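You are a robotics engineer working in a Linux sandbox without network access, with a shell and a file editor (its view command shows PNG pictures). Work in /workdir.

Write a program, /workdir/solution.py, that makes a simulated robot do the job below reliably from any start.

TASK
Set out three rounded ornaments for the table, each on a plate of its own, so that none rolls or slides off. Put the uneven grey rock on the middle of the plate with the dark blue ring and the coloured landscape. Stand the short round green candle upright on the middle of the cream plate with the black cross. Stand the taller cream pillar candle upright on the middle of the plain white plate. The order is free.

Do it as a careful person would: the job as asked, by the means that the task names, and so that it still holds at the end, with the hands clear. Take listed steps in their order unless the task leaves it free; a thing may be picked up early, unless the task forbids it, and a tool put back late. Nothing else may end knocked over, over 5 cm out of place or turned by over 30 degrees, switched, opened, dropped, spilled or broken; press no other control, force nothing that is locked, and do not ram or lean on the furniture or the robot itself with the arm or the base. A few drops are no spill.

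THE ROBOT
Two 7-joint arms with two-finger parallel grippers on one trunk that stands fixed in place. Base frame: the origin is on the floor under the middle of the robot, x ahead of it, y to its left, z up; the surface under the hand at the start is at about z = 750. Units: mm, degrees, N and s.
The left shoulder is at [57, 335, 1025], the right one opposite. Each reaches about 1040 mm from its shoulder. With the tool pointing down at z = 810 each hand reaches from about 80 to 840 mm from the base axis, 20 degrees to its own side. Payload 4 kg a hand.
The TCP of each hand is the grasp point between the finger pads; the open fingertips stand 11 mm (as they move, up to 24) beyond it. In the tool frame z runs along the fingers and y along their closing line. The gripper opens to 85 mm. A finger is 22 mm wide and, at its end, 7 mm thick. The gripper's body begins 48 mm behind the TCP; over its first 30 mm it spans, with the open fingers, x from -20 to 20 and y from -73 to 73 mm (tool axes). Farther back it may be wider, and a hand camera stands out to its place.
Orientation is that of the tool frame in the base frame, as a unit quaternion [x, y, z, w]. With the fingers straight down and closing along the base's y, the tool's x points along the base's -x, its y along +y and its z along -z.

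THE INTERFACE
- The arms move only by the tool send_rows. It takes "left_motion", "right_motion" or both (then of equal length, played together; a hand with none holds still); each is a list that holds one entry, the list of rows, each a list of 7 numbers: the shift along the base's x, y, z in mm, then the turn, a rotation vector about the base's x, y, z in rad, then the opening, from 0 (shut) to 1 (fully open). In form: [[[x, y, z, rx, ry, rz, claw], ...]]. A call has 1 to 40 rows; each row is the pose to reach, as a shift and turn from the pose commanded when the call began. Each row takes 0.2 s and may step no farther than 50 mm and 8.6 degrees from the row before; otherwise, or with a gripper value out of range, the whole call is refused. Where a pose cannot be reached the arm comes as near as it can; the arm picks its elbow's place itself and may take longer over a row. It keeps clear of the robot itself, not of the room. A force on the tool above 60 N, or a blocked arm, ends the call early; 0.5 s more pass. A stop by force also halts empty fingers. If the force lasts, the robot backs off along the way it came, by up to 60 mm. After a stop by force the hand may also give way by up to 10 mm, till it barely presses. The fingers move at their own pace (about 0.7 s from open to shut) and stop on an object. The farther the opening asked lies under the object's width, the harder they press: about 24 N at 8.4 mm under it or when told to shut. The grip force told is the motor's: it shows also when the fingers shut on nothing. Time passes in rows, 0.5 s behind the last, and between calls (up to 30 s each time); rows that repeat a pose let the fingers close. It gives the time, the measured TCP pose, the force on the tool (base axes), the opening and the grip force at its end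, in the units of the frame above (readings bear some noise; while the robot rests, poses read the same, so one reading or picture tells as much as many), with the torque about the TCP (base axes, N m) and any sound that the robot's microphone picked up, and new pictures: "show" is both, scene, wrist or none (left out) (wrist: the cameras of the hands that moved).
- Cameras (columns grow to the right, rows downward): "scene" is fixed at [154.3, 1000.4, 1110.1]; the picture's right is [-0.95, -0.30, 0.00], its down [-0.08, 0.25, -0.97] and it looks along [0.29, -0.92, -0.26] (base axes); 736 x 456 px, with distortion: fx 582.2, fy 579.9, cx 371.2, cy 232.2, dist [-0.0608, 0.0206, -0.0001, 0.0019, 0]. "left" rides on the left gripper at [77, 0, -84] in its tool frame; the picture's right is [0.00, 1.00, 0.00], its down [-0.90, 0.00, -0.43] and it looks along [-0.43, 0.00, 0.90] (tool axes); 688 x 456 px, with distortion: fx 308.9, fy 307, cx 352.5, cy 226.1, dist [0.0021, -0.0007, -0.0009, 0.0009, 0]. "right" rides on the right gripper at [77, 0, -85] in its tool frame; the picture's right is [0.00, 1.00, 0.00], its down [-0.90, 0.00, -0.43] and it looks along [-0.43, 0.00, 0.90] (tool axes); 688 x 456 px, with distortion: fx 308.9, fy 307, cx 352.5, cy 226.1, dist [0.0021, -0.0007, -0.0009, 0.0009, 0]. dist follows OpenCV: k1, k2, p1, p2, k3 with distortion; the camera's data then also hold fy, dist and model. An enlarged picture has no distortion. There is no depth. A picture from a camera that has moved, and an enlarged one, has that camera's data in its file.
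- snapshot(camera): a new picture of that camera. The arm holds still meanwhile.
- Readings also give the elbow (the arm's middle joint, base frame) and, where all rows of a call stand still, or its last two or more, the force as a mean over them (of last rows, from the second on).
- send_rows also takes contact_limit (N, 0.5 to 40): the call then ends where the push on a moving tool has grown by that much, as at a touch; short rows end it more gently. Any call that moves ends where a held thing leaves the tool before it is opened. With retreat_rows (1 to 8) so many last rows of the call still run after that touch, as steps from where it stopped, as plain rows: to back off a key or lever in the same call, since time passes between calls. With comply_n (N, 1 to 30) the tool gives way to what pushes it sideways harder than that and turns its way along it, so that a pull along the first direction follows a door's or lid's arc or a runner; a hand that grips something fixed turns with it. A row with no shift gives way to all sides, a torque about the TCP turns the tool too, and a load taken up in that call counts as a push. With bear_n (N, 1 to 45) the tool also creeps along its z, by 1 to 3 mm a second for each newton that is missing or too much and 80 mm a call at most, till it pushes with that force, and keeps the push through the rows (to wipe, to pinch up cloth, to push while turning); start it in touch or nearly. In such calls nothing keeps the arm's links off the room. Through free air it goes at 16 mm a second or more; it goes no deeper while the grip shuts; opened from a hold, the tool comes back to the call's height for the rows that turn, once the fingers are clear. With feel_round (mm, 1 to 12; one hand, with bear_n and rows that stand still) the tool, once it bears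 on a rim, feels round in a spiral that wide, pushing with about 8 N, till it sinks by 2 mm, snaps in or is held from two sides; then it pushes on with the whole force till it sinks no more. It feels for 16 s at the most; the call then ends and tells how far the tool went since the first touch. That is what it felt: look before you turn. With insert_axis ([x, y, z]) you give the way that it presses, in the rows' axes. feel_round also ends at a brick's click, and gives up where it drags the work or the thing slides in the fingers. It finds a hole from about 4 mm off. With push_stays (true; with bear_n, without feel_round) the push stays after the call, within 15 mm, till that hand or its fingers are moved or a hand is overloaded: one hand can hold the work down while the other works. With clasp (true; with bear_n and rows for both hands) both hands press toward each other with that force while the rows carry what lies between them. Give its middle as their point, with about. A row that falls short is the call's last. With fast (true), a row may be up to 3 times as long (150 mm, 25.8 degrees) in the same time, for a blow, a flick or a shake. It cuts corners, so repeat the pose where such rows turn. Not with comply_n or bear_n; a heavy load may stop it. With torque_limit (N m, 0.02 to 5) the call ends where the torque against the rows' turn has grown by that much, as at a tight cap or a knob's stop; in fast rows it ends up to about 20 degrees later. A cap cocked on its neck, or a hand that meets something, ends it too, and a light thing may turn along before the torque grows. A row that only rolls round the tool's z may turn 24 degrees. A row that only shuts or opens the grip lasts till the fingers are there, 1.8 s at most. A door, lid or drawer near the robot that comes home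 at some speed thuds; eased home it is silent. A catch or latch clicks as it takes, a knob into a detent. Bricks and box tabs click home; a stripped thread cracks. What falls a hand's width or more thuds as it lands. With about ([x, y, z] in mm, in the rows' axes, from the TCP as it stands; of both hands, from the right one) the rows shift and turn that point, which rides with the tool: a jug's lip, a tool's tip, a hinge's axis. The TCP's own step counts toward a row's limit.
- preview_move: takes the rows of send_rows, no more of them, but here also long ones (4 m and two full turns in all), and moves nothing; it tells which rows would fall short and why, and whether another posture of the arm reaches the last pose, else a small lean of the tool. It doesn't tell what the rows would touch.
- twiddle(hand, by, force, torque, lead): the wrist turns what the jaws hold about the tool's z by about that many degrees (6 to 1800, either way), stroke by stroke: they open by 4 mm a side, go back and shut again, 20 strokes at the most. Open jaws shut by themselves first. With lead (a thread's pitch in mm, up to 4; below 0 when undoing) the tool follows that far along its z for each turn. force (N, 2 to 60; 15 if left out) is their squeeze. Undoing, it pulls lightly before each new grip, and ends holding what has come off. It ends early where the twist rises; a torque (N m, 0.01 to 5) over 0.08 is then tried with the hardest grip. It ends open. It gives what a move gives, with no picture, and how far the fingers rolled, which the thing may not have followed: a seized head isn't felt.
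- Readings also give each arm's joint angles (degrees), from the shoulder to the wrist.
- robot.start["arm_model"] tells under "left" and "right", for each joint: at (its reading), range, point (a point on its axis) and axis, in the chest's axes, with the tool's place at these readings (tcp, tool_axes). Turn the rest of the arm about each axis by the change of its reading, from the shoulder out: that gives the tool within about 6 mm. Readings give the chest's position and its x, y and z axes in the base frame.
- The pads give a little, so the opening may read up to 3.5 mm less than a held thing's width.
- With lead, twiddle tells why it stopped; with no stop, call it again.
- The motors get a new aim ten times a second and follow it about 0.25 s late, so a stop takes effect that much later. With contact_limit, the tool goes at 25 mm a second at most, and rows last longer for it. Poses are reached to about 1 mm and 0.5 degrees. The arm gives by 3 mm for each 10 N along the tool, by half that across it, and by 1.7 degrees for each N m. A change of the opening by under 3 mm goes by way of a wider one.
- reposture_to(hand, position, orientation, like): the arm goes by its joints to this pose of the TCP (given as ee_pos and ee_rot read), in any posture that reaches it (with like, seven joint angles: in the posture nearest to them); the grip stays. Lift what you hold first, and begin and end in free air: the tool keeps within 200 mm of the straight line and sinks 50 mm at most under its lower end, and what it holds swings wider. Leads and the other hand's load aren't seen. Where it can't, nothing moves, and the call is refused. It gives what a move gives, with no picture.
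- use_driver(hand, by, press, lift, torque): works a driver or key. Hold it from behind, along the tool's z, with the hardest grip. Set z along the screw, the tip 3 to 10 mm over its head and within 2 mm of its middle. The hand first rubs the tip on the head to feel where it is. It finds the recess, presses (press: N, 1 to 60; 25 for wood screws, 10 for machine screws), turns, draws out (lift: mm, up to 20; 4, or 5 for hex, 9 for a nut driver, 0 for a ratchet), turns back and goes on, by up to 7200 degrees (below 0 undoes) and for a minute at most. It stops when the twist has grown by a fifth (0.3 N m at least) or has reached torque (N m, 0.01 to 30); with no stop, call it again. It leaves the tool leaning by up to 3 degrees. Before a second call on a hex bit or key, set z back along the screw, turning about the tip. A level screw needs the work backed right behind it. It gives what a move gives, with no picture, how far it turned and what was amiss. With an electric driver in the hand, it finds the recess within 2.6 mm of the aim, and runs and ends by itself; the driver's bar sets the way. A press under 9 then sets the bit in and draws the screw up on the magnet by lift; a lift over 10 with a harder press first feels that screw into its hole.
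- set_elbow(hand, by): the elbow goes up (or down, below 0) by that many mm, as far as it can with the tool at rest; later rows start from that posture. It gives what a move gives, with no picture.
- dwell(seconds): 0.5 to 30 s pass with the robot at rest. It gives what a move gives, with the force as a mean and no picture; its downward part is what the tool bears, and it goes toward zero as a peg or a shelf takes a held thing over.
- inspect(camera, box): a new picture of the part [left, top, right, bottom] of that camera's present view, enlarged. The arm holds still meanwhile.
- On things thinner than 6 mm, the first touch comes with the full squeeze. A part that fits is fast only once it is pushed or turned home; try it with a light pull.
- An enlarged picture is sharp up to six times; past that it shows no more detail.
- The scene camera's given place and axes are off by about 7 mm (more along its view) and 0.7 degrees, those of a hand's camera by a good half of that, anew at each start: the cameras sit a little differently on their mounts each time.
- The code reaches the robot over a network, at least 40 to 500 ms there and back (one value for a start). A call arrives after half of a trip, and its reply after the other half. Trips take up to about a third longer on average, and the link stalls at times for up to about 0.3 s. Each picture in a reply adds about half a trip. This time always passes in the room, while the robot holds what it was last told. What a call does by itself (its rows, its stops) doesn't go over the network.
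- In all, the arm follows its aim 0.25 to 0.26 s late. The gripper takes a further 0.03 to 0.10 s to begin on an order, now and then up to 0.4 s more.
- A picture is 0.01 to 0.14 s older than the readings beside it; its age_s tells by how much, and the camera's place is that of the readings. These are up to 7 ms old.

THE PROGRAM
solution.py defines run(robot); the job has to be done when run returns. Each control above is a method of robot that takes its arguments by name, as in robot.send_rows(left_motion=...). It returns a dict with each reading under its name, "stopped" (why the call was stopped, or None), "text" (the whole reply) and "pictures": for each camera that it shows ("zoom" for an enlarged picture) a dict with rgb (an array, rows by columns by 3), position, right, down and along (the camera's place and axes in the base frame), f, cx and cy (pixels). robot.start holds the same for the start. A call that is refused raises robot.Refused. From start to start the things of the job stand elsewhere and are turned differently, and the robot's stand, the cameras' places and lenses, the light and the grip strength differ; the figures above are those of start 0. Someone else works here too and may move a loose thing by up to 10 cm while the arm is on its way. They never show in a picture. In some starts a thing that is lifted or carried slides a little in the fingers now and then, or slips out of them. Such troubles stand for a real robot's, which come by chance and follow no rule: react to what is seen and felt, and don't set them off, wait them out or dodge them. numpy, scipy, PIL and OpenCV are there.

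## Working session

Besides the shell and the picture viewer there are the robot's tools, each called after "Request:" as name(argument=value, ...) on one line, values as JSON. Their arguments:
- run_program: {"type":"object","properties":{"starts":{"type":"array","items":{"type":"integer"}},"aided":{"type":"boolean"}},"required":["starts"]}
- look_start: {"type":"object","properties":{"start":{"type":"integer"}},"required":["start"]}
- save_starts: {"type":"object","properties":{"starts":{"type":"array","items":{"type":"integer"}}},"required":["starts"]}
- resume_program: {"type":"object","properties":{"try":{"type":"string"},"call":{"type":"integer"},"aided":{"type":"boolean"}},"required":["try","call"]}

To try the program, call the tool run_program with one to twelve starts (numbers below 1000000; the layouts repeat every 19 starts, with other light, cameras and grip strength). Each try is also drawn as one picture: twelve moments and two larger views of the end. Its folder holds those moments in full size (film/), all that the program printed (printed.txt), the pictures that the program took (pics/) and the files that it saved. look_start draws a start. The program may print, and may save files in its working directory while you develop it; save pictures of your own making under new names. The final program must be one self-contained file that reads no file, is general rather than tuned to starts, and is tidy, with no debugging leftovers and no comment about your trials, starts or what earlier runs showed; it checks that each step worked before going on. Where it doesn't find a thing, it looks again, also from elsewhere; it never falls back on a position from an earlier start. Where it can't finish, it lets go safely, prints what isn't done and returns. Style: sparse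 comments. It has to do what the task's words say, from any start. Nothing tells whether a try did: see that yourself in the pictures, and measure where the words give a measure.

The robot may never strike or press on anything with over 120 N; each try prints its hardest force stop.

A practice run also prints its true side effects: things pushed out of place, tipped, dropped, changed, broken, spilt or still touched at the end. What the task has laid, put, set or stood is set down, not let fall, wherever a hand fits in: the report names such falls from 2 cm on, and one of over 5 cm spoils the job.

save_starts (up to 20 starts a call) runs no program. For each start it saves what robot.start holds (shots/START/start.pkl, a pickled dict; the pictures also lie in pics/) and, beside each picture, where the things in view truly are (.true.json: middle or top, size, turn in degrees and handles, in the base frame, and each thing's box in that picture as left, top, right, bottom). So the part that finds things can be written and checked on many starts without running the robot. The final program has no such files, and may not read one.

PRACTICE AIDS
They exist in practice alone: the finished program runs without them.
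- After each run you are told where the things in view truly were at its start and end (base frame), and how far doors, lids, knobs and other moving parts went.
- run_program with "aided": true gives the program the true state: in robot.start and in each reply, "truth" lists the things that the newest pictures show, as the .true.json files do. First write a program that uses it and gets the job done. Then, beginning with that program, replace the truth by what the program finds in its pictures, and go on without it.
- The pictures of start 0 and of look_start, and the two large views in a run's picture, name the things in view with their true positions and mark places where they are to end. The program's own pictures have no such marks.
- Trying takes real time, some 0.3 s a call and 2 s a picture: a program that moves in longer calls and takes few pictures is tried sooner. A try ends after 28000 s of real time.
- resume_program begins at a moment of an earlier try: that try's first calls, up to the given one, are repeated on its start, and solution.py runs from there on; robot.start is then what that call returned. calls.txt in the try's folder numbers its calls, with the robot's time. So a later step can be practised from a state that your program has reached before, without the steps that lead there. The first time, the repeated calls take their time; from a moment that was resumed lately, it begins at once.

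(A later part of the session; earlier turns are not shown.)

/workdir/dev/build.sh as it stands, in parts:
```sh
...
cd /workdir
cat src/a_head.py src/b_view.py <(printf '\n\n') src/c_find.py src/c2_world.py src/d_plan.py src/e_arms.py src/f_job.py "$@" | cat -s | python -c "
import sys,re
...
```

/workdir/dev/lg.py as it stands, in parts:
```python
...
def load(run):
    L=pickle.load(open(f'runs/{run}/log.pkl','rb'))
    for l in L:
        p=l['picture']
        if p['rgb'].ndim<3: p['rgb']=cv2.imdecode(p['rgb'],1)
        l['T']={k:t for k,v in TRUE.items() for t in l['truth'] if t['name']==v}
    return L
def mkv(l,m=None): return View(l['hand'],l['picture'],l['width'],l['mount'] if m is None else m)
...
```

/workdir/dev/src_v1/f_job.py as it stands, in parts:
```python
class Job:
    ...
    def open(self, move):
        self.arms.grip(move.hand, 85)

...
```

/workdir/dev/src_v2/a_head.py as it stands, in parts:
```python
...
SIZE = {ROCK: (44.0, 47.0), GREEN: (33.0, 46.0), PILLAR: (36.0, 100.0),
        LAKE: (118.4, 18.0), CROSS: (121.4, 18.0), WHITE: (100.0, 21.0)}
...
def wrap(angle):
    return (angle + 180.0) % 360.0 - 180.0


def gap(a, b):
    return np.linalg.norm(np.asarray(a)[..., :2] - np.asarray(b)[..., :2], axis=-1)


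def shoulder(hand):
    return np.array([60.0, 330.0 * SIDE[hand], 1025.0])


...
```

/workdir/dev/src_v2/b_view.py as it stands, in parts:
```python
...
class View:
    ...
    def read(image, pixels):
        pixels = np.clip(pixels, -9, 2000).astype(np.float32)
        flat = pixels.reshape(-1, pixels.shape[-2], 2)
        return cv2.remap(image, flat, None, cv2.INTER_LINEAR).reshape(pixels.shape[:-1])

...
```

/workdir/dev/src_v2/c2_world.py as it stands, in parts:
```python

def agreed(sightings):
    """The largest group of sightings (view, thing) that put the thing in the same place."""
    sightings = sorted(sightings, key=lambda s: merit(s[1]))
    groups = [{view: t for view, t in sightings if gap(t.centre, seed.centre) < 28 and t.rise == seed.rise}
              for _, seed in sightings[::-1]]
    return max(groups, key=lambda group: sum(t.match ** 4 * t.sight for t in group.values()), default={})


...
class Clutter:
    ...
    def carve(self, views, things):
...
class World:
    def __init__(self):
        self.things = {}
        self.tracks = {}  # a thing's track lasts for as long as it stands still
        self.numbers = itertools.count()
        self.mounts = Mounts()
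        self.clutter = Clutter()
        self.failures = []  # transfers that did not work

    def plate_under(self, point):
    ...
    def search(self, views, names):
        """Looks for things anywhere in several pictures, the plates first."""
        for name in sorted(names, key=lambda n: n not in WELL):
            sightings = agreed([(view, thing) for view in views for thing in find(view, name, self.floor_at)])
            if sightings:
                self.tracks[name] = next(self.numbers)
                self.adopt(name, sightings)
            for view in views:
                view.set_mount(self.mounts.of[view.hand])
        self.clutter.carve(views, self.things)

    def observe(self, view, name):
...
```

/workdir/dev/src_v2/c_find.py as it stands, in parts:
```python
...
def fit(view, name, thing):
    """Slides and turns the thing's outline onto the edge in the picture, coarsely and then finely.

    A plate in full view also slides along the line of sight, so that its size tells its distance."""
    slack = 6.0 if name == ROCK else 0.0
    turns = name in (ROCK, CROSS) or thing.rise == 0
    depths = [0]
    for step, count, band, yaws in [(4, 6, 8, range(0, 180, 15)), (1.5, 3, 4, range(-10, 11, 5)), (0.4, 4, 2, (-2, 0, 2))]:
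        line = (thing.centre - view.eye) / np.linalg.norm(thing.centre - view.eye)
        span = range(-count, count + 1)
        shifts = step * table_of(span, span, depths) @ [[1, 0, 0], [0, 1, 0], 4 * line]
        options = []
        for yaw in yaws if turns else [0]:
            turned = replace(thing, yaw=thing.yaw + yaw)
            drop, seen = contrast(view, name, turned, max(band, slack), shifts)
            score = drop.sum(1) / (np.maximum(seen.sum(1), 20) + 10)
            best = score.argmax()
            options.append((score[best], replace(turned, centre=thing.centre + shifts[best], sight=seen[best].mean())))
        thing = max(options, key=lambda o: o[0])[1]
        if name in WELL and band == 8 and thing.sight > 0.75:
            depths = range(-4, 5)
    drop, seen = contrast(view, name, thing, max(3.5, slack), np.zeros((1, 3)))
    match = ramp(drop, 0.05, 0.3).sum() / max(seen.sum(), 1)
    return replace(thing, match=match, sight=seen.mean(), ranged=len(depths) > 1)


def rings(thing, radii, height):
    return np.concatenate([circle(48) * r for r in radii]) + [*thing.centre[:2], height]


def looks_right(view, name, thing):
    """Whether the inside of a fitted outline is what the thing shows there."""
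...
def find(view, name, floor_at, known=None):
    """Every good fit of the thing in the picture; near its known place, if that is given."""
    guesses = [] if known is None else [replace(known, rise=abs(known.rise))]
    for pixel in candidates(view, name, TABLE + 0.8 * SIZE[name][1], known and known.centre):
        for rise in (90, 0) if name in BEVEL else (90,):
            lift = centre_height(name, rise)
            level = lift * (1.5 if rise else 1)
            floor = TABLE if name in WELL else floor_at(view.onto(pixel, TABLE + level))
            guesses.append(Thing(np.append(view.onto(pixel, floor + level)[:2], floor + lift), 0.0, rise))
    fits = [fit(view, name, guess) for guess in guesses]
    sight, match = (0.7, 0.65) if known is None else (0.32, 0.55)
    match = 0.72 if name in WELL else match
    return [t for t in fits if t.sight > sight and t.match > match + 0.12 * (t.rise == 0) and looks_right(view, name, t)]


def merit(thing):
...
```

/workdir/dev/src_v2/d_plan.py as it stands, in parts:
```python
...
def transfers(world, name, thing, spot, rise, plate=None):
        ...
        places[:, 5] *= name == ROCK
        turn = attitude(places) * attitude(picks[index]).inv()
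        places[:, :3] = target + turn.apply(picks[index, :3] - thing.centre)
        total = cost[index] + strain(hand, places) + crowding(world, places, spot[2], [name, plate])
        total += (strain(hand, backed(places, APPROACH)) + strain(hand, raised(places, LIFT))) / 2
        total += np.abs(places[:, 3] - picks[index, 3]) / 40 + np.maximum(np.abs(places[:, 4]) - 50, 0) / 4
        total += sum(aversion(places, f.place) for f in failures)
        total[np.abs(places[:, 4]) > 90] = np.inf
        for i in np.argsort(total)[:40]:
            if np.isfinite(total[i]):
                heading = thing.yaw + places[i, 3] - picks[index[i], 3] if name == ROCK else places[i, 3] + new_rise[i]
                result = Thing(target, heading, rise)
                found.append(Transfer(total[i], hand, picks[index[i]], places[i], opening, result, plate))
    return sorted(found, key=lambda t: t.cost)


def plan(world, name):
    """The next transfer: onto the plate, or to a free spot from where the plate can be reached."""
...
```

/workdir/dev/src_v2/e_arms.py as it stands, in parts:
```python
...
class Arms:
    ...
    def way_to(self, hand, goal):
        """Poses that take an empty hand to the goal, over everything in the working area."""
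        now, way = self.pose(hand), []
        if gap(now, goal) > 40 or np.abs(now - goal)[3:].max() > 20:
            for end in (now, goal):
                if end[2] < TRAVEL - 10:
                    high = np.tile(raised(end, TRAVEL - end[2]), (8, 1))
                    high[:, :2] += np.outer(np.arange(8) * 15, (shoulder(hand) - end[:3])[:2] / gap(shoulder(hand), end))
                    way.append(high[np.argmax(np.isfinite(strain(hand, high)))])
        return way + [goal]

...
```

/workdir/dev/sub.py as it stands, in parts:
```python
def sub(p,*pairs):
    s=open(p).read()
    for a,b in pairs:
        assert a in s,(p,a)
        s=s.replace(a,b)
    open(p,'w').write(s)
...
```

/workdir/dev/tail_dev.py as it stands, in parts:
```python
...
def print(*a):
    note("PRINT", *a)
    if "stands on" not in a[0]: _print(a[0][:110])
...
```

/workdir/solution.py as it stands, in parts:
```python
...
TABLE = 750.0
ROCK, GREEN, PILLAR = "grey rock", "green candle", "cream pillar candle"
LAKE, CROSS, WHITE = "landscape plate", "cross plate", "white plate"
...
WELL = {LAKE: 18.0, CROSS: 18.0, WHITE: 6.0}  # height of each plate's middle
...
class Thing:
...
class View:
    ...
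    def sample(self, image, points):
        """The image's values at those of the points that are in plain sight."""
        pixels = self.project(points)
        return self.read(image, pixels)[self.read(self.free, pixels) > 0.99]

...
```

```bash
cd /workdir && python - <<'EOF'
import sys;sys.path.insert(0,'dev')
from sub import *
sub('src/c_find.py',('''def agreed(sightings):''','''def shore_heading(views, plate):
    """The direction of the band on the landscape plate that is painted in the rock's own colour."""
    points = rings(plate, range(6, 50, 3), TABLE + WELL[LAKE])
    offsets, spread = (points - plate.centre) @ [1, 1j, 0], 0
    for view in views:
        paint = view.sample(view.cue[ROCK], points)
        if len(paint) == len(points) and paint.any():
            weights = paint * np.abs(offsets)
            spread += weights @ (offsets - np.average(offsets, weights=weights)) ** 2
    return np.degrees(np.angle(spread)) / 2


def agreed(sightings):'''))
sub('src/c2_world.py',('''        self.failures = []  # transfers that did not work
''','''        self.shore = None
        self.failures = []  # transfers that did not work
'''),('''        self.clutter.carve(views, self.things)
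''','''        if self.shore is None and LAKE in self.things:
            self.shore = shore_heading(views, self.things[LAKE])
        self.clutter.carve(views, self.things)
'''))
sub('src/d_plan.py',('''        for i in np.argsort(total)[:40]:
            if np.isfinite(total[i]):
                heading = thing.yaw + places[i, 3] - picks[index[i], 3] if name == ROCK else places[i, 3] + new_rise[i]
                result = Thing(target, heading, rise)
''','''        headings = places[:, 3] + (thing.yaw - picks[index, 3] if name == ROCK else new_rise)
        if plate == LAKE:  # lying along the painted shore, the rock could not be told from it
            total += 16 * np.cos(np.radians(headings - world.shore)) ** 2
        for i in np.argsort(total)[:40]:
            if np.isfinite(total[i]):
                result = Thing(target, headings[i], rise)
'''))
EOF
dev/build.sh dev/tail_dev.py; awk 'length>120{print FILENAME": "FNR": "length}' src/*.py; python -m pyflakes solution.py 2>&1 | head
```

```text
1080 solution.py
src/c_find.py: 46: 123
src/c_find.py: 97: 121
src/e_arms.py: 73: 121
python3.13: No module named pyflakesTraceback (most recent call last):
  File "<stdin>", line 3, in <module>
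  File "/workdir/dev/sub.py", line 4, in sub
    assert a in s,(p,a)
           ^^^^^^
AssertionError: ('src/c_find.py', 'def agreed(sightings):')
```

Request:
run_program(starts=[55,44,46,49,56,39], aided=true)

```text
start 55: the program ran to its end; ended at 187 s after 106 calls; force stops 0; side effects: none; picture: runs/017_start55/film.png
truly, at the start (base frame, mm): grey rock middle [742.0, -429.0, 773.0], turned 46.0 degrees; painted lake plate middle [317.0, -305.0, 759.0], turned -179.0 degrees; green candle middle [586.0, 122.0, 776.0], turned -174.0 degrees; painted cross plate middle [807.0, 50.0, 759.0], turned 180.0 degrees; cream pillar candle middle [322.0, 272.0, 804.0], turned 103.0 degrees; side plate middle [344.0, 40.0, 760.0], turned -149.0 degrees; smoked plastic grounds cup middle [359.0, -721.0, 778.0], turned 172.0 degrees; black coffee scoop middle [470.0, -730.0, 756.0], turned 142.0 degrees; black chamber stand middle [538.0, -664.0, 786.0], turned 180.0 degrees; paper towel middle [521.0, -634.0, 753.0], its own corners [[638.0, -604.0, 752.0], [442.0, -555.0, 760.0], [410.0, -665.0, 751.0], [614.0, -715.0, 751.0]], 93% lying open; bamboo stirring paddle middle [577.0, -646.0, 772.0], turned 142.0 degrees; igniter button middle [687.0, -597.0, 795.0], slid to -0.0 (shut 0.0, open 4.0); butane burner middle [693.0, -565.0, 792.0], turned 171.0 degrees; gas knob middle [698.0, -528.0, 789.0], turned to 0.0 degrees (shut 0.0, open 120.0); mug middle [650.0, 350.0, 797.0], turned -160.0 degrees
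truly, at the end (base frame, mm): grey rock middle [316.0, -304.0, 791.0], turned 24.0 degrees; painted lake plate middle [317.0, -305.0, 759.0], turned -179.0 degrees; green candle middle [807.0, 49.0, 794.0], turned -173.0 degrees; painted cross plate middle [807.0, 50.0, 759.0], turned 180.0 degrees; cream pillar candle middle [345.0, 41.0, 810.0], turned 55.0 degrees; side plate middle [344.0, 40.0, 760.0], turned -149.0 degrees; bamboo stirring paddle middle [577.0, -646.0, 772.0], turned 142.0 degrees; paper towel middle [521.0, -634.0, 753.0], its own corners [[638.0, -604.0, 752.0], [442.0, -555.0, 760.0], [410.0, -665.0, 751.0], [614.0, -715.0, 751.0]], 93% lying open; teaspoon middle [590.0, 480.0, 757.0], turned -10.0 degrees; black chamber stand middle [538.0, -664.0, 786.0], turned 180.0 degrees; gas knob middle [698.0, -528.0, 789.0], turned to 0.0 degrees (shut 0.0, open 120.0); igniter button middle [687.0, -597.0, 795.0], slid to -0.0 (shut 0.0, open 4.0); black coffee scoop middle [470.0, -730.0, 756.0], turned 142.0 degrees; mug middle [650.0, 350.0, 797.0], turned -160.0 degrees; smoked plastic grounds cup middle [359.0, -721.0, 778.0], turned 172.0 degrees; butane burner middle [693.0, -565.0, 792.0], turned 171.0 degrees
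truly, parts that move: igniter button slides from 0 (shut) to 4 (open) mm: -0 at the start, -0 to -0 on the way, -0 at the end; gas knob turns from 0 (shut) to 120 (open) degrees: 0 at the start, 0 to 0 on the way, 0 at the end

start 44: the program ran to its end; ended at 201 s after 124 calls; force stops 0; side effects: none; picture: runs/017_start44/film.png
truly, at the start (base frame, mm): grey rock middle [893.0, -477.0, 773.0], turned -73.0 degrees; painted lake plate middle [482.0, -332.0, 759.0], turned 173.0 degrees; green candle middle [917.0, 137.0, 776.0], turned 52.0 degrees; painted cross plate middle [902.0, -230.0, 759.0], turned 105.0 degrees; cream pillar candle middle [418.0, 223.0, 804.0], turned -147.0 degrees; side plate middle [490.0, 15.0, 760.0], turned 23.0 degrees
truly, at the end (base frame, mm): grey rock middle [483.0, -331.0, 791.0], turned -1.0 degrees; painted lake plate middle [482.0, -332.0, 759.0], turned 173.0 degrees; green candle middle [903.0, -230.0, 794.0], turned 25.0 degrees; painted cross plate middle [902.0, -230.0, 759.0], turned 105.0 degrees; cream pillar candle middle [489.0, 16.0, 810.0], turned -171.0 degrees; side plate middle [490.0, 15.0, 760.0], turned 23.0 degrees; paper towel middle [571.0, -634.0, 753.0], its own corners [[688.0, -604.0, 752.0], [492.0, -555.0, 760.0], [460.0, -665.0, 751.0], [664.0, -715.0, 751.0]], 93% lying open; black chamber stand middle [588.0, -664.0, 786.0], turned 180.0 degrees; bamboo stirring paddle middle [627.0, -646.0, 772.0], turned 142.0 degrees; teaspoon middle [640.0, 480.0, 757.0], turned -10.0 degrees; smoked plastic grounds cup middle [409.0, -721.0, 778.0], turned 172.0 degrees; black coffee scoop middle [520.0, -730.0, 756.0], turned 142.0 degrees; mug middle [700.0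, 350.0, 797.0], turned -160.0 degrees; sponge middle [680.0, 650.0, 766.0]; gas knob middle [748.0, -528.0, 789.0], turned to 0.0 degrees (shut 0.0, open 120.0); igniter button middle [737.0, -598.0, 795.0], slid to -0.0 (shut 0.0, open 4.0)
truly, parts that move: gas knob turns from 0 (shut) to 120 (open) degrees: 0 at the start, 0 to 0 on the way, 0 at the end; igniter button slides from 0 (shut) to 4 (open) mm: -0 at the start, -0 to -0 on the way, -0 at the end

start 46: the program ran to its end; ended at 178 s after 101 calls; force stops 0; side effects: none; picture: runs/017_start46/film.png
truly, at the start (base frame, mm): grey rock middle [837.0, -388.0, 773.0], turned -63.0 degrees; painted lake plate middle [468.0, -346.0, 759.0], turned -174.0 degrees; green candle middle [732.0, 206.0, 776.0], turned -59.0 degrees; painted cross plate middle [790.0, -82.0, 759.0], turned -36.0 degrees; cream pillar candle middle [407.0, 444.0, 804.0], turned 49.0 degrees; side plate middle [423.0, 83.0, 760.0], turned -135.0 degrees; mug middle [700.0, 350.0, 797.0], turned -160.0 degrees; smoked plastic grounds cup middle [409.0, -721.0, 778.0], turned 172.0 degrees; teaspoon middle [640.0, 480.0, 757.0], turned -10.0 degrees; black coffee scoop middle [520.0, -730.0, 756.0], turned 142.0 degrees; paper towel middle [571.0, -634.0, 753.0], its own corners [[688.0, -604.0, 752.0], [492.0, -555.0, 760.0], [460.0, -665.0, 751.0], [664.0, -715.0, 751.0]], 93% lying open; mug middle [850.0, 330.0, 797.0], turned 150.0 degrees; black chamber stand middle [588.0, -664.0, 786.0], turned 180.0 degrees; bamboo stirring paddle middle [627.0, -646.0, 772.0], turned 142.0 degrees
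truly, at the end (base frame, mm): grey rock middle [469.0, -346.0, 791.0], turned -1.0 degrees; painted lake plate middle [468.0, -346.0, 759.0], turned -174.0 degrees; green candle middle [791.0, -82.0, 794.0], turned -62.0 degrees; painted cross plate middle [790.0, -82.0, 759.0], turned -36.0 degrees; cream pillar candle middle [423.0, 84.0, 810.0], turned -4.0 degrees; side plate middle [423.0, 83.0, 760.0], turned -135.0 degrees; paper towel middle [571.0, -634.0, 753.0], its own corners [[688.0, -604.0, 752.0], [492.0, -555.0, 760.0], [460.0, -665.0, 751.0], [664.0, -715.0, 751.0]], 93% lying open; black chamber stand middle [588.0, -664.0, 786.0], turned 180.0 degrees; bamboo stirring paddle middle [627.0, -646.0, 772.0], turned 142.0 degrees; smoked plastic grounds cup middle [409.0, -721.0, 778.0], turned 172.0 degrees; teaspoon middle [640.0, 480.0, 757.0], turned -10.0 degrees; black coffee scoop middle [520.0, -730.0, 756.0], turned 142.0 degrees; mug middle [700.0, 350.0, 797.0], turned -160.0 degrees; gas knob middle [748.0, -528.0, 789.0], turned to 0.0 degrees (shut 0.0, open 120.0); sponge middle [680.0, 650.0, 766.0]; igniter button middle [737.0, -598.0, 795.0], slid to -0.0 (shut 0.0, open 4.0)
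truly, parts that move: gas knob turns from 0 (shut) to 120 (open) degrees: 0 at the start, 0 to 0 on the way, 0 at the end; igniter button slides from 0 (shut) to 4 (open) mm: -0 at the start, -0 to -0 on the way, -0 at the end

start 49: the program ran to its end; ended at 184 s after 102 calls; force stops 0; side effects: none; picture: runs/017_start49/film.png
truly, at the start (base frame, mm): grey rock middle [527.0, -505.0, 773.0], turned 142.0 degrees; painted lake plate middle [377.0, -278.0, 759.0], turned 132.0 degrees; green candle middle [721.0, 183.0, 776.0], turned -53.0 degrees; painted cross plate middle [771.0, -125.0, 759.0], turned 118.0 degrees; cream pillar candle middle [351.0, 371.0, 804.0], turned -152.0 degrees; side plate middle [404.0, 39.0, 760.0], turned 109.0 degrees; mug middle [650.0, 350.0, 797.0], turned -160.0 degrees; gas knob middle [698.0, -528.0, 789.0], turned to 0.0 degrees (shut 0.0, open 120.0)
truly, at the end (base frame, mm): grey rock middle [376.0, -277.0, 791.0], turned 132.0 degrees; painted lake plate middle [377.0, -278.0, 759.0], turned 132.0 degrees; green candle middle [770.0, -124.0, 794.0], turned -79.0 degrees; painted cross plate middle [771.0, -125.0, 759.0], turned 118.0 degrees; cream pillar candle middle [403.0, 39.0, 810.0], turned 159.0 degrees; side plate middle [404.0, 39.0, 760.0], turned 109.0 degrees; teaspoon middle [590.0, 480.0, 757.0], turned -10.0 degrees; bamboo stirring paddle middle [577.0, -646.0, 772.0], turned 142.0 degrees; paper towel middle [521.0, -634.0, 753.0], its own corners [[638.0, -604.0, 752.0], [442.0, -555.0, 760.0], [410.0, -665.0, 751.0], [614.0, -715.0, 751.0]], 93% lying open; black chamber stand middle [538.0, -664.0, 786.0], turned 180.0 degrees; mug middle [650.0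, 350.0, 797.0], turned -160.0 degrees; gas knob middle [698.0, -528.0, 789.0], turned to 0.0 degrees (shut 0.0, open 120.0); igniter button middle [687.0, -597.0, 795.0], slid to -0.0 (shut 0.0, open 4.0); black coffee scoop middle [470.0, -730.0, 756.0], turned 142.0 degrees; sponge middle [630.0, 650.0, 766.0]; smoked plastic grounds cup middle [359.0, -721.0, 778.0], turned 172.0 degrees
truly, parts that move: gas knob turns from 0 (shut) to 120 (open) degrees: 0 at the start, 0 to 0 on the way, 0 at the end; igniter button slides from 0 (shut) to 4 (open) mm: -0 at the start, -0 to -0 on the way, -0 at the end; dial turns from 0 (shut) to 355 (open) degrees: 0 at the start, 0 to 0 on the way, 0 at the end

start 56: the program ran to its end; ended at 193 s after 110 calls; force stops 0; side effects: none; picture: runs/017_start56/film.png
truly, at the start (base frame, mm): grey rock middle [864.0, -296.0, 773.0], turned 80.0 degrees; painted lake plate middle [472.0, -330.0, 759.0], turned 178.0 degrees; green candle middle [708.0, 181.0, 776.0], turned 32.0 degrees; painted cross plate middle [801.0, -103.0, 759.0], turned 174.0 degrees; cream pillar candle middle [372.0, 296.0, 804.0], turned 168.0 degrees; side plate middle [322.0, -88.0, 760.0], turned 179.0 degrees; mug middle [650.0, 350.0, 797.0], turned -160.0 degrees; mug middle [800.0, 330.0, 797.0], turned 150.0 degrees; teaspoon middle [590.0, 480.0, 757.0], turned -10.0 degrees; gas knob middle [698.0, -528.0, 789.0], turned to 0.0 degrees (shut 0.0, open 120.0)
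truly, at the end (base frame, mm): grey rock middle [474.0, -327.0, 791.0], turned 66.0 degrees; painted lake plate middle [472.0, -330.0, 759.0], turned 178.0 degrees; green candle middle [799.0, -103.0, 794.0], turned 6.0 degrees; painted cross plate middle [801.0, -103.0, 759.0], turned 174.0 degrees; cream pillar candle middle [321.0, -88.0, 810.0], turned 113.0 degrees; side plate middle [322.0, -88.0, 760.0], turned 179.0 degrees; teaspoon middle [590.0, 480.0, 757.0], turned -10.0 degrees; bamboo stirring paddle middle [577.0, -646.0, 772.0], turned 142.0 degrees; paper towel middle [521.0, -634.0, 753.0], its own corners [[638.0, -604.0, 752.0], [442.0, -555.0, 760.0], [410.0, -665.0, 751.0], [614.0, -715.0, 751.0]], 93% lying open; black chamber stand middle [538.0, -664.0, 786.0], turned 180.0 degrees; mug middle [650.0, 350.0, 797.0], turned -160.0 degrees; gas knob middle [698.0, -528.0, 789.0], turned to 0.0 degrees (shut 0.0, open 120.0); black coffee scoop middle [470.0, -730.0, 756.0], turned 142.0 degrees; smoked plastic grounds cup middle [359.0, -721.0, 778.0], turned 172.0 degrees; butane burner middle [693.0, -565.0, 792.0], turned 171.0 degrees; coaster middle [760.0, 490.0, 753.0], turned -170.0 degrees
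truly, parts that move: gas knob turns from 0 (shut) to 120 (open) degrees: 0 at the start, 0 to 0 on the way, 0 at the end; igniter button slides from 0 (shut) to 4 (open) mm: -0 at the start, -0 to -0 on the way, -0 at the end; dial turns from 0 (shut) to 355 (open) degrees: 0 at the start, 0 to 0 on the way, 0 at the end

start 39: the program ran to its end; ended at 216 s after 104 calls; force stops 0; side effects: none; picture: runs/017_start39/film.png
truly, at the start (base frame, mm): grey rock middle [833.0, -403.0, 773.0], turned -121.0 degrees; painted lake plate middle [396.0, -190.0, 759.0], turned 2.0 degrees; green candle middle [729.0, 200.0, 776.0], turned 106.0 degrees; painted cross plate middle [717.0, -175.0, 759.0], turned 4.0 degrees; cream pillar candle middle [300.0, 498.0, 804.0], turned -168.0 degrees; side plate middle [402.0, 82.0, 760.0], turned -89.0 degrees; smoked plastic grounds cup middle [359.0, -671.0, 778.0], turned 172.0 degrees; black coffee scoop middle [470.0, -680.0, 756.0], turned 142.0 degrees; black chamber stand middle [538.0, -614.0, 786.0], turned 180.0 degrees; paper towel middle [521.0, -584.0, 753.0], its own corners [[638.0, -554.0, 752.0], [442.0, -505.0, 760.0], [410.0, -615.0, 751.0], [614.0, -665.0, 751.0]], 93% lying open; bamboo stirring paddle middle [577.0, -596.0, 772.0], turned 142.0 degrees; igniter button middle [687.0, -547.0, 795.0], slid to -0.0 (shut 0.0, open 4.0); butane burner middle [693.0, -515.0, 792.0], turned 171.0 degrees; gas knob middle [698.0, -478.0, 789.0], turned to 0.0 degrees (shut 0.0, open 120.0); mug middle [650.0, 400.0, 797.0], turned -160.0 degrees; glass brewing chamber middle [839.0, -646.0, 979.0], turned 174.0 degrees
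truly, at the end (base frame, mm): grey rock middle [397.0, -190.0, 791.0], turned -81.0 degrees; painted lake plate middle [396.0, -190.0, 759.0], turned 2.0 degrees; green candle middle [716.0, -174.0, 794.0], turned 79.0 degrees; painted cross plate middle [717.0, -175.0, 759.0], turned 4.0 degrees; cream pillar candle middle [402.0, 82.0, 810.0], turned -178.0 degrees; side plate middle [402.0, 82.0, 760.0], turned -89.0 degrees; bamboo stirring paddle middle [577.0, -596.0, 772.0], turned 142.0 degrees; black chamber stand middle [538.0, -614.0, 786.0], turned 180.0 degrees; paper towel middle [521.0, -584.0, 753.0], its own corners [[638.0, -554.0, 752.0], [442.0, -505.0, 760.0], [410.0, -615.0, 751.0], [614.0, -665.0, 751.0]], 93% lying open; black coffee scoop middle [470.0, -680.0, 756.0], turned 142.0 degrees; smoked plastic grounds cup middle [359.0, -671.0, 778.0], turned 172.0 degrees; mug middle [650.0, 400.0, 797.0], turned -160.0 degrees; gas knob middle [698.0, -478.0, 789.0], turned to 0.0 degrees (shut 0.0, open 120.0); butane burner middle [693.0, -515.0, 792.0], turned 171.0 degrees; glass brewing chamber middle [839.0, -646.0, 979.0], turned 174.0 degrees
truly, parts that move: igniter button slides from 0 (shut) to 4 (open) mm: -0 at the start, -0 to -0 on the way, -0 at the end; gas knob turns from 0 (shut) to 120 (open) degrees: 0 at the start, 0 to 0 on the way, 0 at the end
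```

```bash
cd /workdir && diff -rq src dev/src_v2; grep -n "def agreed\|def shore_heading\|self.shore" src/*.py; ls runs | tail -7; python -W ignore dev/rep.py 017 6
```

```text
src/c2_world.py:3:def agreed(sightings):
016_start68
017_start39
017_start44
017_start46
017_start49
017_start55
017_start56
017_start39 [215] plans 3 grips 3
    [35] park left [-4.1, 26.9, -21.8, 65.1, 18.94] 9.8s
017_start44 [200] plans 4 grips 4
    [27] plan grey rock landscape plate right 81 [ 887. -473.  788.  -87.   15.   25.] [ 476. -337.  806.  -15.   15.   25.] 0.1s
    [55] see 12 landscape plate MISSED {'name': 'painted lake plate', 'centre': [482.0, -332.0, 759.0], 'size': [236.0, 236.
    [74] plan green candle None left 39 [917. 138. 777. -13.  35.   0.] [820.   0. 777. -23.  35.   0.] 0.4s
017_start46 [178] plans 3 grips 3
    [32] park left [-11.4, 29.0, -35.4, 65.5, 27.6] 9.3s
    [62] see 12 landscape plate MISSED {'name': 'painted lake plate', 'centre': [468.0, -346.0, 759.0], 'size': [236.0, 236.
017_start49 [184] plans 3 grips 3
    [26] park left [-6.2, 27.2, -25.4, 65.6, 20.73] 9.2s
    [29] plan grey rock landscape plate right 64 [ 524. -502.  779.  -65.   30.    0.] [ 375. -274.  797.  -66.   30.    0.] 0.1s
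    [29] route  aside 60 lift 57
    [39] route  aside 60 lift 57
    [68] see 13 grey rock [ 372.4 -269.5  791.5] yaw 112 rise 90 m 0.81 s 1.00 ERR 8.3 true yaw 132.0 tilt 0
017_start55 [187] plans 3 grips 3
    [31] park left [-4.7, 26.8, -22.4, 65.7, 18.59] 9.3s
    [72] see 13 grey rock [ 303.  -301.6  791.5] yaw 164 rise 90 m 0.74 s 1.00 ERR 13.2 true yaw 24.0 tilt 0
    [117] route  aside 180 lift 72
    [134] route  aside 180 lift 72
    [171] see 26 grey rock [ 303.3 -301.6  791.5] yaw 162 rise 90 m 0.79 s 1.00 ERR 12.9 true yaw 24.0 tilt 0
017_start56 [193] plans 5 grips 3
    [27] park left [-10.6, 28.5, -34.1, 65.5, 26.9] 9.7s
{'grey': [2.8, 7.8], 'green': [0.7, 1.4], 'cream': [0.6, 1.6], 'landscape': [1.0, 2.2], 'cross': [1.1, 1.7], 'white': [0.8, 1.5]}
```

```bash
cd /workdir && python - <<'EOF' && dev/build.sh dev/tail_dev.py && grep -c shore solution.py && awk 'length>120{print FILENAME": "FNR": "length}' src/*.py
import sys;sys.path.insert(0,'dev')
from sub import *
s=open('src/c_find.py').read().rstrip('\n')+'''


def shore_heading(views, plate):
    """The direction of the band on the landscape plate that is painted in the rock's own colour."""
    points = rings(plate, range(6, 50, 3), TABLE + WELL[LAKE])
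    offsets, spread = (points - plate.centre) @ [1, 1j, 0], 0
    for view in views:
        paint = view.sample(view.cue[ROCK], points)
        if len(paint) == len(points) and paint.any():
            weights = paint * np.abs(offsets)
            spread += weights @ (offsets - np.average(offsets, weights=weights)) ** 2
    return np.degrees(np.angle(spread)) / 2
'''
open('src/c_find.py','w').write(s)
sub('src/c_find.py',
('''    for step, count, band, yaws in [(4, 6, 8, range(0, 180, 15)), (1.5, 3, 4, range(-10, 11, 5)), (0.4, 4, 2, (-2, 0, 2))]:
''','''    stages = [(4, 6, 8, range(0, 180, 15)), (1.5, 3, 4, range(-10, 11, 5)), (0.4, 4, 2, (-2, 0, 2))]
    for step, count, band, yaws in stages:
'''),
('''    return [t for t in fits if t.sight > sight and t.match > match + 0.12 * (t.rise == 0) and looks_right(view, name, t)]
''','''    return [t for t in fits
            if t.sight > sight and t.match > match + 0.12 * (t.rise == 0) and looks_right(view, name, t)]
'''))
sub('src/e_arms.py',
('''                    high[:, :2] += np.outer(np.arange(8) * 15, (shoulder(hand) - end[:3])[:2] / gap(shoulder(hand), end))
''','''                    inward = (shoulder(hand) - end[:3])[:2] / gap(shoulder(hand), end)
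                    high[:, :2] += np.outer(np.arange(8) * 15, inward)
'''))
sub('src/c2_world.py',('''        self.failures = []  # transfers that did not work
''','''        self.shore = None
        self.failures = []  # transfers that did not work
'''),('''        self.clutter.carve(views, self.things)
''','''        if self.shore is None and LAKE in self.things:
            self.shore = shore_heading(views, self.things[LAKE])
        self.clutter.carve(views, self.things)
'''))
sub('src/d_plan.py',('''        for i in np.argsort(total)[:40]:
            if np.isfinite(total[i]):
                heading = thing.yaw + places[i, 3] - picks[index[i], 3] if name == ROCK else places[i, 3] + new_rise[i]
                result = Thing(target, heading, rise)
''','''        headings = places[:, 3] + (thing.yaw - picks[index, 3] if name == ROCK else new_rise)
        if plate == LAKE:  # lying along the painted shore, the rock could not be told from it
            total += 16 * np.cos(np.radians(headings - world.shore)) ** 2
        for i in np.argsort(total)[:40]:
            if np.isfinite(total[i]):
                result = Thing(target, headings[i], rise)
'''))
EOF
cat > dev/rockplan.py <<'EOF'
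exec(open('dev/lg.py').read().split("if __name__")[0])
exec(open('src/d_plan.py').read())
from multiprocessing import Pool
def one(run):
    L=load(run);w=World();w.search([mkv(l) for l in L[:8]],list(SIZE))
    t=next(l['T'][LAKE] for l in L if LAKE in l['T']);m=plan(w,ROCK)
    return f"{run} shore err {wrap(2*(w.shore-t['yaw']))/2:3.0f} rel {abs(wrap(2*(m.result.yaw-t['yaw']))/2):3.0f} {m.plate} {m.hand} {m.cost:.0f} {m.pick[3:].round()} {m.place[3:].round()}"
runs=sorted(d[5:] for p in sys.argv[1:] for d in glob.glob(f'runs/{p}_*'))
with Pool(4) as p: print(*p.map(one,runs),sep='\n')
EOF
python -W ignore dev/rockplan.py 013 014 015
```

```text
1100 solution.py
6
013_start38 shore err  -0 rel  76 landscape plate right 27 [50.  0.  0.] [6. 0. 0.]
013_start39 shore err   1 rel  87 landscape plate right 47 [41. 25.  0.] [83. 25.  0.]
013_start40 shore err   1 rel  77 landscape plate right 53 [-26.  35.   0.] [43. 35.  0.]
013_start41 shore err   0 rel  72 landscape plate right 31 [45.  0.  0.] [58.  0.  0.]
013_start42 shore err   0 rel  87 landscape plate right 35 [58. 10.  0.] [45. 10.  0.]
013_start43 shore err   0 rel  80 landscape plate right 41 [-77.   0.   0.] [29.  0.  0.]
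013_start44 shore err   0 rel  80 landscape plate right 91 [-73.  20.  20.] [-75.  20.  20.]
013_start45 shore err  -0 rel  89 landscape plate right 30 [93.  0.  0.] [13.  0.  0.]
013_start46 shore err  -0 rel  80 landscape plate right 60 [-65.  25.   5.] [-62.  25.   5.]
013_start47 shore err   1 rel  69 landscape plate right 27 [-53.   0.   0.] [-3.  0.  0.]
014_start48 shore err   0 rel  78 landscape plate right 64 [ 78.   5. -15.] [ 10.   5. -15.]
014_start49 shore err   0 rel  51 landscape plate right 73 [-65.  30.   5.] [69. 30.  5.]
014_start50 shore err  -0 rel  67 landscape plate right 22 [5. 0. 0.] [7. 0. 0.]
014_start51 shore err  -2 rel  77 landscape plate right 27 [65.  0.  0.] [17.  0.  0.]
014_start52 shore err   1 rel  73 landscape plate right 26 [-23.  -5.   0.] [-25.  -5.   0.]
014_start53 shore err   0 rel  76 landscape plate right 32 [77.  0.  0.] [52.  0.  0.]
015_start54 shore err   0 rel  81 landscape plate right 46 [ 45. -10. -10.] [-12. -10. -10.]
015_start55 shore err   3 rel  55 landscape plate right 47 [30. -5. -5.] [-54.  -5.  -5.]
015_start56 shore err   0 rel  74 landscape plate right 58 [53. 35.  0.] [60. 35.  0.]
015_start68 shore err   0 rel  61 landscape plate right 78 [-40.   0. -20.] [ 25.   0. -20.]
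015_start69 shore err  -0 rel  66 landscape plate right 22 [3. 0. 0.] [6. 0. 0.]
015_start70 shore err  -2 rel  76 landscape plate right 27 [65.  0.  0.] [18.  0.  0.]
015_start71 shore err  -1 rel  72 landscape plate right 27 [-23.  -5.   0.] [-24.  -5.   0.]
015_start72 shore err  -0 rel  75 landscape plate right 32 [77.  0.  0.] [52.  0.  0.]
```

Request:
run_program(starts=[55,44,46,49,68], aided=true)

```text
start 55: the program ran to its end; ended at 190 s after 106 calls; force stops 0; side effects: none; picture: runs/018_start55/film.png
truly, at the start (base frame, mm): grey rock middle [742.0, -429.0, 773.0], turned 46.0 degrees; painted lake plate middle [317.0, -305.0, 759.0], turned -179.0 degrees; green candle middle [586.0, 122.0, 776.0], turned -174.0 degrees; painted cross plate middle [807.0, 50.0, 759.0], turned 180.0 degrees; cream pillar candle middle [322.0, 272.0, 804.0], turned 103.0 degrees; side plate middle [344.0, 40.0, 760.0], turned -149.0 degrees; smoked plastic grounds cup middle [359.0, -721.0, 778.0], turned 172.0 degrees; black coffee scoop middle [470.0, -730.0, 756.0], turned 142.0 degrees; black chamber stand middle [538.0, -664.0, 786.0], turned 180.0 degrees; paper towel middle [521.0, -634.0, 753.0], its own corners [[638.0, -604.0, 752.0], [442.0, -555.0, 760.0], [410.0, -665.0, 751.0], [614.0, -715.0, 751.0]], 93% lying open; bamboo stirring paddle middle [577.0, -646.0, 772.0], turned 142.0 degrees; igniter button middle [687.0, -597.0, 795.0], slid to -0.0 (shut 0.0, open 4.0); butane burner middle [693.0, -565.0, 792.0], turned 171.0 degrees; gas knob middle [698.0, -528.0, 789.0], turned to 0.0 degrees (shut 0.0, open 120.0); mug middle [650.0, 350.0, 797.0], turned -160.0 degrees
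truly, at the end (base frame, mm): grey rock middle [317.0, -302.0, 791.0], turned -36.0 degrees; painted lake plate middle [317.0, -305.0, 759.0], turned -179.0 degrees; green candle middle [805.0, 51.0, 794.0], turned -174.0 degrees; painted cross plate middle [807.0, 50.0, 759.0], turned 180.0 degrees; cream pillar candle middle [345.0, 40.0, 810.0], turned 55.0 degrees; side plate middle [344.0, 40.0, 760.0], turned -149.0 degrees; bamboo stirring paddle middle [577.0, -646.0, 772.0], turned 142.0 degrees; paper towel middle [521.0, -634.0, 753.0], its own corners [[638.0, -604.0, 752.0], [442.0, -555.0, 760.0], [410.0, -665.0, 751.0], [614.0, -715.0, 751.0]], 93% lying open; teaspoon middle [590.0, 480.0, 757.0], turned -10.0 degrees; black chamber stand middle [538.0, -664.0, 786.0], turned 180.0 degrees; gas knob middle [698.0, -528.0, 789.0], turned to 0.0 degrees (shut 0.0, open 120.0); mug middle [650.0, 350.0, 797.0], turned -160.0 degrees; black coffee scoop middle [470.0, -730.0, 756.0], turned 142.0 degrees; igniter button middle [687.0, -597.0, 795.0], slid to -0.0 (shut 0.0, open 4.0); smoked plastic grounds cup middle [359.0, -721.0, 778.0], turned 172.0 degrees; butane burner middle [693.0, -565.0, 792.0], turned 171.0 degrees
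truly, parts that move: igniter button slides from 0 (shut) to 4 (open) mm: -0 at the start, -0 to -0 on the way, -0 at the end; gas knob turns from 0 (shut) to 120 (open) degrees: 0 at the start, 0 to 0 on the way, 0 at the end

start 44: the program ran to its end; ended at 182 s after 114 calls; force stops 0; side effects: none; picture: runs/018_start44/film.png
truly, at the start (base frame, mm): grey rock middle [893.0, -477.0, 773.0], turned -73.0 degrees; painted lake plate middle [482.0, -332.0, 759.0], turned 173.0 degrees; green candle middle [917.0, 137.0, 776.0], turned 52.0 degrees; painted cross plate middle [902.0, -230.0, 759.0], turned 105.0 degrees; cream pillar candle middle [418.0, 223.0, 804.0], turned -147.0 degrees; side plate middle [490.0, 15.0, 760.0], turned 23.0 degrees
truly, at the end (base frame, mm): grey rock middle [476.0, -335.0, 791.0], turned -91.0 degrees; painted lake plate middle [482.0, -332.0, 759.0], turned 173.0 degrees; green candle middle [903.0, -229.0, 794.0], turned 40.0 degrees; painted cross plate middle [902.0, -230.0, 759.0], turned 105.0 degrees; cream pillar candle middle [489.0, 16.0, 810.0], turned -171.0 degrees; side plate middle [490.0, 15.0, 760.0], turned 23.0 degrees; paper towel middle [571.0, -634.0, 753.0], its own corners [[688.0, -604.0, 752.0], [492.0, -555.0, 760.0], [460.0, -665.0, 751.0], [664.0, -715.0, 751.0]], 93% lying open; black chamber stand middle [588.0, -664.0, 786.0], turned 180.0 degrees; bamboo stirring paddle middle [627.0, -646.0, 772.0], turned 142.0 degrees; smoked plastic grounds cup middle [409.0, -721.0, 778.0], turned 172.0 degrees; teaspoon middle [640.0, 480.0, 757.0], turned -10.0 degrees; black coffee scoop middle [520.0, -730.0, 756.0], turned 142.0 degrees; mug middle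 [700.0, 350.0, 797.0], turned -160.0 degrees; gas knob middle [748.0, -528.0, 789.0], turned to 0.0 degrees (shut 0.0, open 120.0); igniter button middle [737.0, -598.0, 795.0], slid to -0.0 (shut 0.0, open 4.0); sponge middle [680.0, 650.0, 766.0]
truly, parts that move: gas knob turns from 0 (shut) to 120 (open) degrees: 0 at the start, 0 to 0 on the way, 0 at the end; igniter button slides from 0 (shut) to 4 (open) mm: -0 at the start, -0 to -0 on the way, -0 at the end

start 46: the program ran to its end; ended at 188 s after 110 calls; force stops 0; side effects: none; picture: runs/018_start46/film.png
truly, at the start (base frame, mm): grey rock middle [837.0, -388.0, 773.0], turned -63.0 degrees; painted lake plate middle [468.0, -346.0, 759.0], turned -174.0 degrees; green candle middle [732.0, 206.0, 776.0], turned -59.0 degrees; painted cross plate middle [790.0, -82.0, 759.0], turned -36.0 degrees; cream pillar candle middle [407.0, 444.0, 804.0], turned 49.0 degrees; side plate middle [423.0, 83.0, 760.0], turned -135.0 degrees; mug middle [700.0, 350.0, 797.0], turned -160.0 degrees; smoked plastic grounds cup middle [409.0, -721.0, 778.0], turned 172.0 degrees; teaspoon middle [640.0, 480.0, 757.0], turned -10.0 degrees; black coffee scoop middle [520.0, -730.0, 756.0], turned 142.0 degrees; paper towel middle [571.0, -634.0, 753.0], its own corners [[688.0, -604.0, 752.0], [492.0, -555.0, 760.0], [460.0, -665.0, 751.0], [664.0, -715.0, 751.0]], 93% lying open; mug middle [850.0, 330.0, 797.0], turned 150.0 degrees; black chamber stand middle [588.0, -664.0, 786.0], turned 180.0 degrees; bamboo stirring paddle middle [627.0, -646.0, 772.0], turned 142.0 degrees
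truly, at the end (base frame, mm): grey rock middle [469.0, -343.0, 791.0], turned -53.0 degrees; painted lake plate middle [468.0, -346.0, 759.0], turned -174.0 degrees; green candle middle [788.0, -81.0, 794.0], turned -74.0 degrees; painted cross plate middle [790.0, -82.0, 759.0], turned -36.0 degrees; cream pillar candle middle [423.0, 84.0, 810.0], turned -4.0 degrees; side plate middle [423.0, 83.0, 760.0], turned -135.0 degrees; paper towel middle [571.0, -634.0, 753.0], its own corners [[688.0, -604.0, 752.0], [492.0, -555.0, 760.0], [460.0, -665.0, 751.0], [664.0, -715.0, 751.0]], 93% lying open; black chamber stand middle [588.0, -664.0, 786.0], turned 180.0 degrees; bamboo stirring paddle middle [627.0, -646.0, 772.0], turned 142.0 degrees; smoked plastic grounds cup middle [409.0, -721.0, 778.0], turned 172.0 degrees; teaspoon middle [640.0, 480.0, 757.0], turned -10.0 degrees; black coffee scoop middle [520.0, -730.0, 756.0], turned 142.0 degrees; mug middle [700.0, 350.0, 797.0], turned -160.0 degrees; gas knob middle [748.0, -528.0, 789.0], turned to 0.0 degrees (shut 0.0, open 120.0); igniter button middle [737.0, -598.0, 795.0], slid to -0.0 (shut 0.0, open 4.0); sponge middle [680.0, 650.0, 766.0]
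truly, parts that move: gas knob turns from 0 (shut) to 120 (open) degrees: 0 at the start, 0 to 0 on the way, 0 at the end; igniter button slides from 0 (shut) to 4 (open) mm: -0 at the start, -0 to -0 on the way, -0 at the end

start 49: the program ran to its end; ended at 301 s after 170 calls; force stops 0; side effects: none; picture: runs/018_start49/film.png
truly, at the start (base frame, mm): grey rock middle [527.0, -505.0, 773.0], turned 142.0 degrees; painted lake plate middle [377.0, -278.0, 759.0], turned 132.0 degrees; green candle middle [721.0, 183.0, 776.0], turned -53.0 degrees; painted cross plate middle [771.0, -125.0, 759.0], turned 118.0 degrees; cream pillar candle middle [351.0, 371.0, 804.0], turned -152.0 degrees; side plate middle [404.0, 39.0, 760.0], turned 109.0 degrees; mug middle [650.0, 350.0, 797.0], turned -160.0 degrees; gas knob middle [698.0, -528.0, 789.0], turned to 0.0 degrees (shut 0.0, open 120.0)
truly, at the end (base frame, mm): grey rock middle [377.0, -279.0, 791.0], turned -92.0 degrees; painted lake plate middle [377.0, -278.0, 759.0], turned 132.0 degrees; green candle middle [772.0, -125.0, 794.0], turned -75.0 degrees; painted cross plate middle [771.0, -125.0, 759.0], turned 118.0 degrees; cream pillar candle middle [405.0, 39.0, 810.0], turned 171.0 degrees; side plate middle [406.0, 39.0, 760.0], turned 111.0 degrees; bamboo stirring paddle middle [577.0, -646.0, 772.0], turned 142.0 degrees; teaspoon middle [590.0, 480.0, 757.0], turned -10.0 degrees; paper towel middle [521.0, -634.0, 753.0], its own corners [[638.0, -604.0, 752.0], [442.0, -555.0, 760.0], [410.0, -665.0, 751.0], [614.0, -715.0, 751.0]], 93% lying open; black chamber stand middle [538.0, -664.0, 786.0], turned 180.0 degrees; mug middle [650.0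, 350.0, 797.0], turned -160.0 degrees; gas knob middle [698.0, -528.0, 789.0], turned to 0.0 degrees (shut 0.0, open 120.0); igniter button middle [687.0, -597.0, 795.0], slid to -0.0 (shut 0.0, open 4.0); black coffee scoop middle [470.0, -730.0, 756.0], turned 142.0 degrees; smoked plastic grounds cup middle [359.0, -721.0, 778.0], turned 172.0 degrees; sponge middle [630.0, 650.0, 766.0]
truly, parts that move: gas knob turns from 0 (shut) to 120 (open) degrees: 0 at the start, 0 to 0 on the way, 0 at the end; igniter button slides from 0 (shut) to 4 (open) mm: -0 at the start, -0 to -0 on the way, -0 at the end; dial turns from 0 (shut) to 355 (open) degrees: 0 at the start, 0 to 0 on the way, 0 at the end
The cream pillar candle: it was not seen under the hand.
The cream pillar candle: stopped in row 2 (left hand): the held thing left the tool; the commanded pose is now
The cream pillar candle: stopped in row 6 (right hand): the held thing left the tool; the commanded pose is no

start 68: the program ran to its end; ended at 217 s after 121 calls; force stops 0; side effects: none; picture: runs/018_start68/film.png
truly, at the start (base frame, mm): grey rock middle [527.0, -505.0, 773.0], turned 142.0 degrees; painted lake plate middle [377.0, -278.0, 759.0], turned 132.0 degrees; green candle middle [721.0, 183.0, 776.0], turned -53.0 degrees; painted cross plate middle [771.0, -125.0, 759.0], turned 118.0 degrees; cream pillar candle middle [351.0, 371.0, 804.0], turned -152.0 degrees; side plate middle [404.0, 39.0, 760.0], turned 109.0 degrees; mug middle [650.0, 350.0, 797.0], turned -160.0 degrees; mug middle [800.0, 330.0, 797.0], turned 150.0 degrees; teaspoon middle [590.0, 480.0, 757.0], turned -10.0 degrees; gas knob middle [698.0, -528.0, 789.0],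 turned to 0.0 degrees (shut 0.0, open 120.0); butane burner middle [693.0, -565.0, 792.0], turned 171.0 degrees; paper towel middle [521.0, -634.0, 753.0], its own corners [[638.0, -604.0, 752.0], [442.0, -555.0, 760.0], [410.0, -665.0, 751.0], [614.0, -715.0, 751.0]], 93% lying open; igniter button middle [687.0, -597.0, 795.0], slid to -0.0 (shut 0.0, open 4.0)
truly, at the end (base frame, mm): grey rock middle [371.0, -279.0, 791.0], turned -149.0 degrees; painted lake plate middle [377.0, -278.0, 759.0], turned 132.0 degrees; green candle middle [770.0, -124.0, 794.0], turned -59.0 degrees; painted cross plate middle [771.0, -125.0, 759.0], turned 118.0 degrees; cream pillar candle middle [402.0, 40.0, 810.0], turned 163.0 degrees; side plate middle [404.0, 39.0, 760.0], turned 109.0 degrees; teaspoon middle [590.0, 480.0, 757.0], turned -10.0 degrees; bamboo stirring paddle middle [577.0, -646.0, 772.0], turned 142.0 degrees; paper towel middle [521.0, -634.0, 753.0], its own corners [[638.0, -604.0, 752.0], [442.0, -555.0, 760.0], [410.0, -665.0, 751.0], [614.0, -715.0, 751.0]], 93% lying open; black chamber stand middle [538.0, -664.0, 786.0], turned 180.0 degrees; mug middle [650.0, 350.0, 797.0], turned -160.0 degrees; gas knob middle [698.0, -528.0, 789.0], turned to 0.0 degrees (shut 0.0, open 120.0); black coffee scoop middle [470.0, -730.0, 756.0], turned 142.0 degrees; sponge middle [630.0, 650.0, 766.0]; smoked plastic grounds cup middle [359.0, -721.0, 778.0], turned 172.0 degrees; butane burner middle [693.0, -565.0, 792.0], turned 171.0 degrees
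truly, parts that move: gas knob turns from 0 (shut) to 120 (open) degrees: 0 at the start, 0 to 0 on the way, 0 at the end; igniter button slides from 0 (shut) to 4 (open) mm: -0 at the start, -0 to -0 on the way, -0 at the end; dial turns from 0 (shut) to 355 (open) degrees: 0 at the start, 0 to 0 on the way, 0 at the end
The green candle: stopped in row 6 (right hand): the held thing left the tool; the commanded pose is now the m
```

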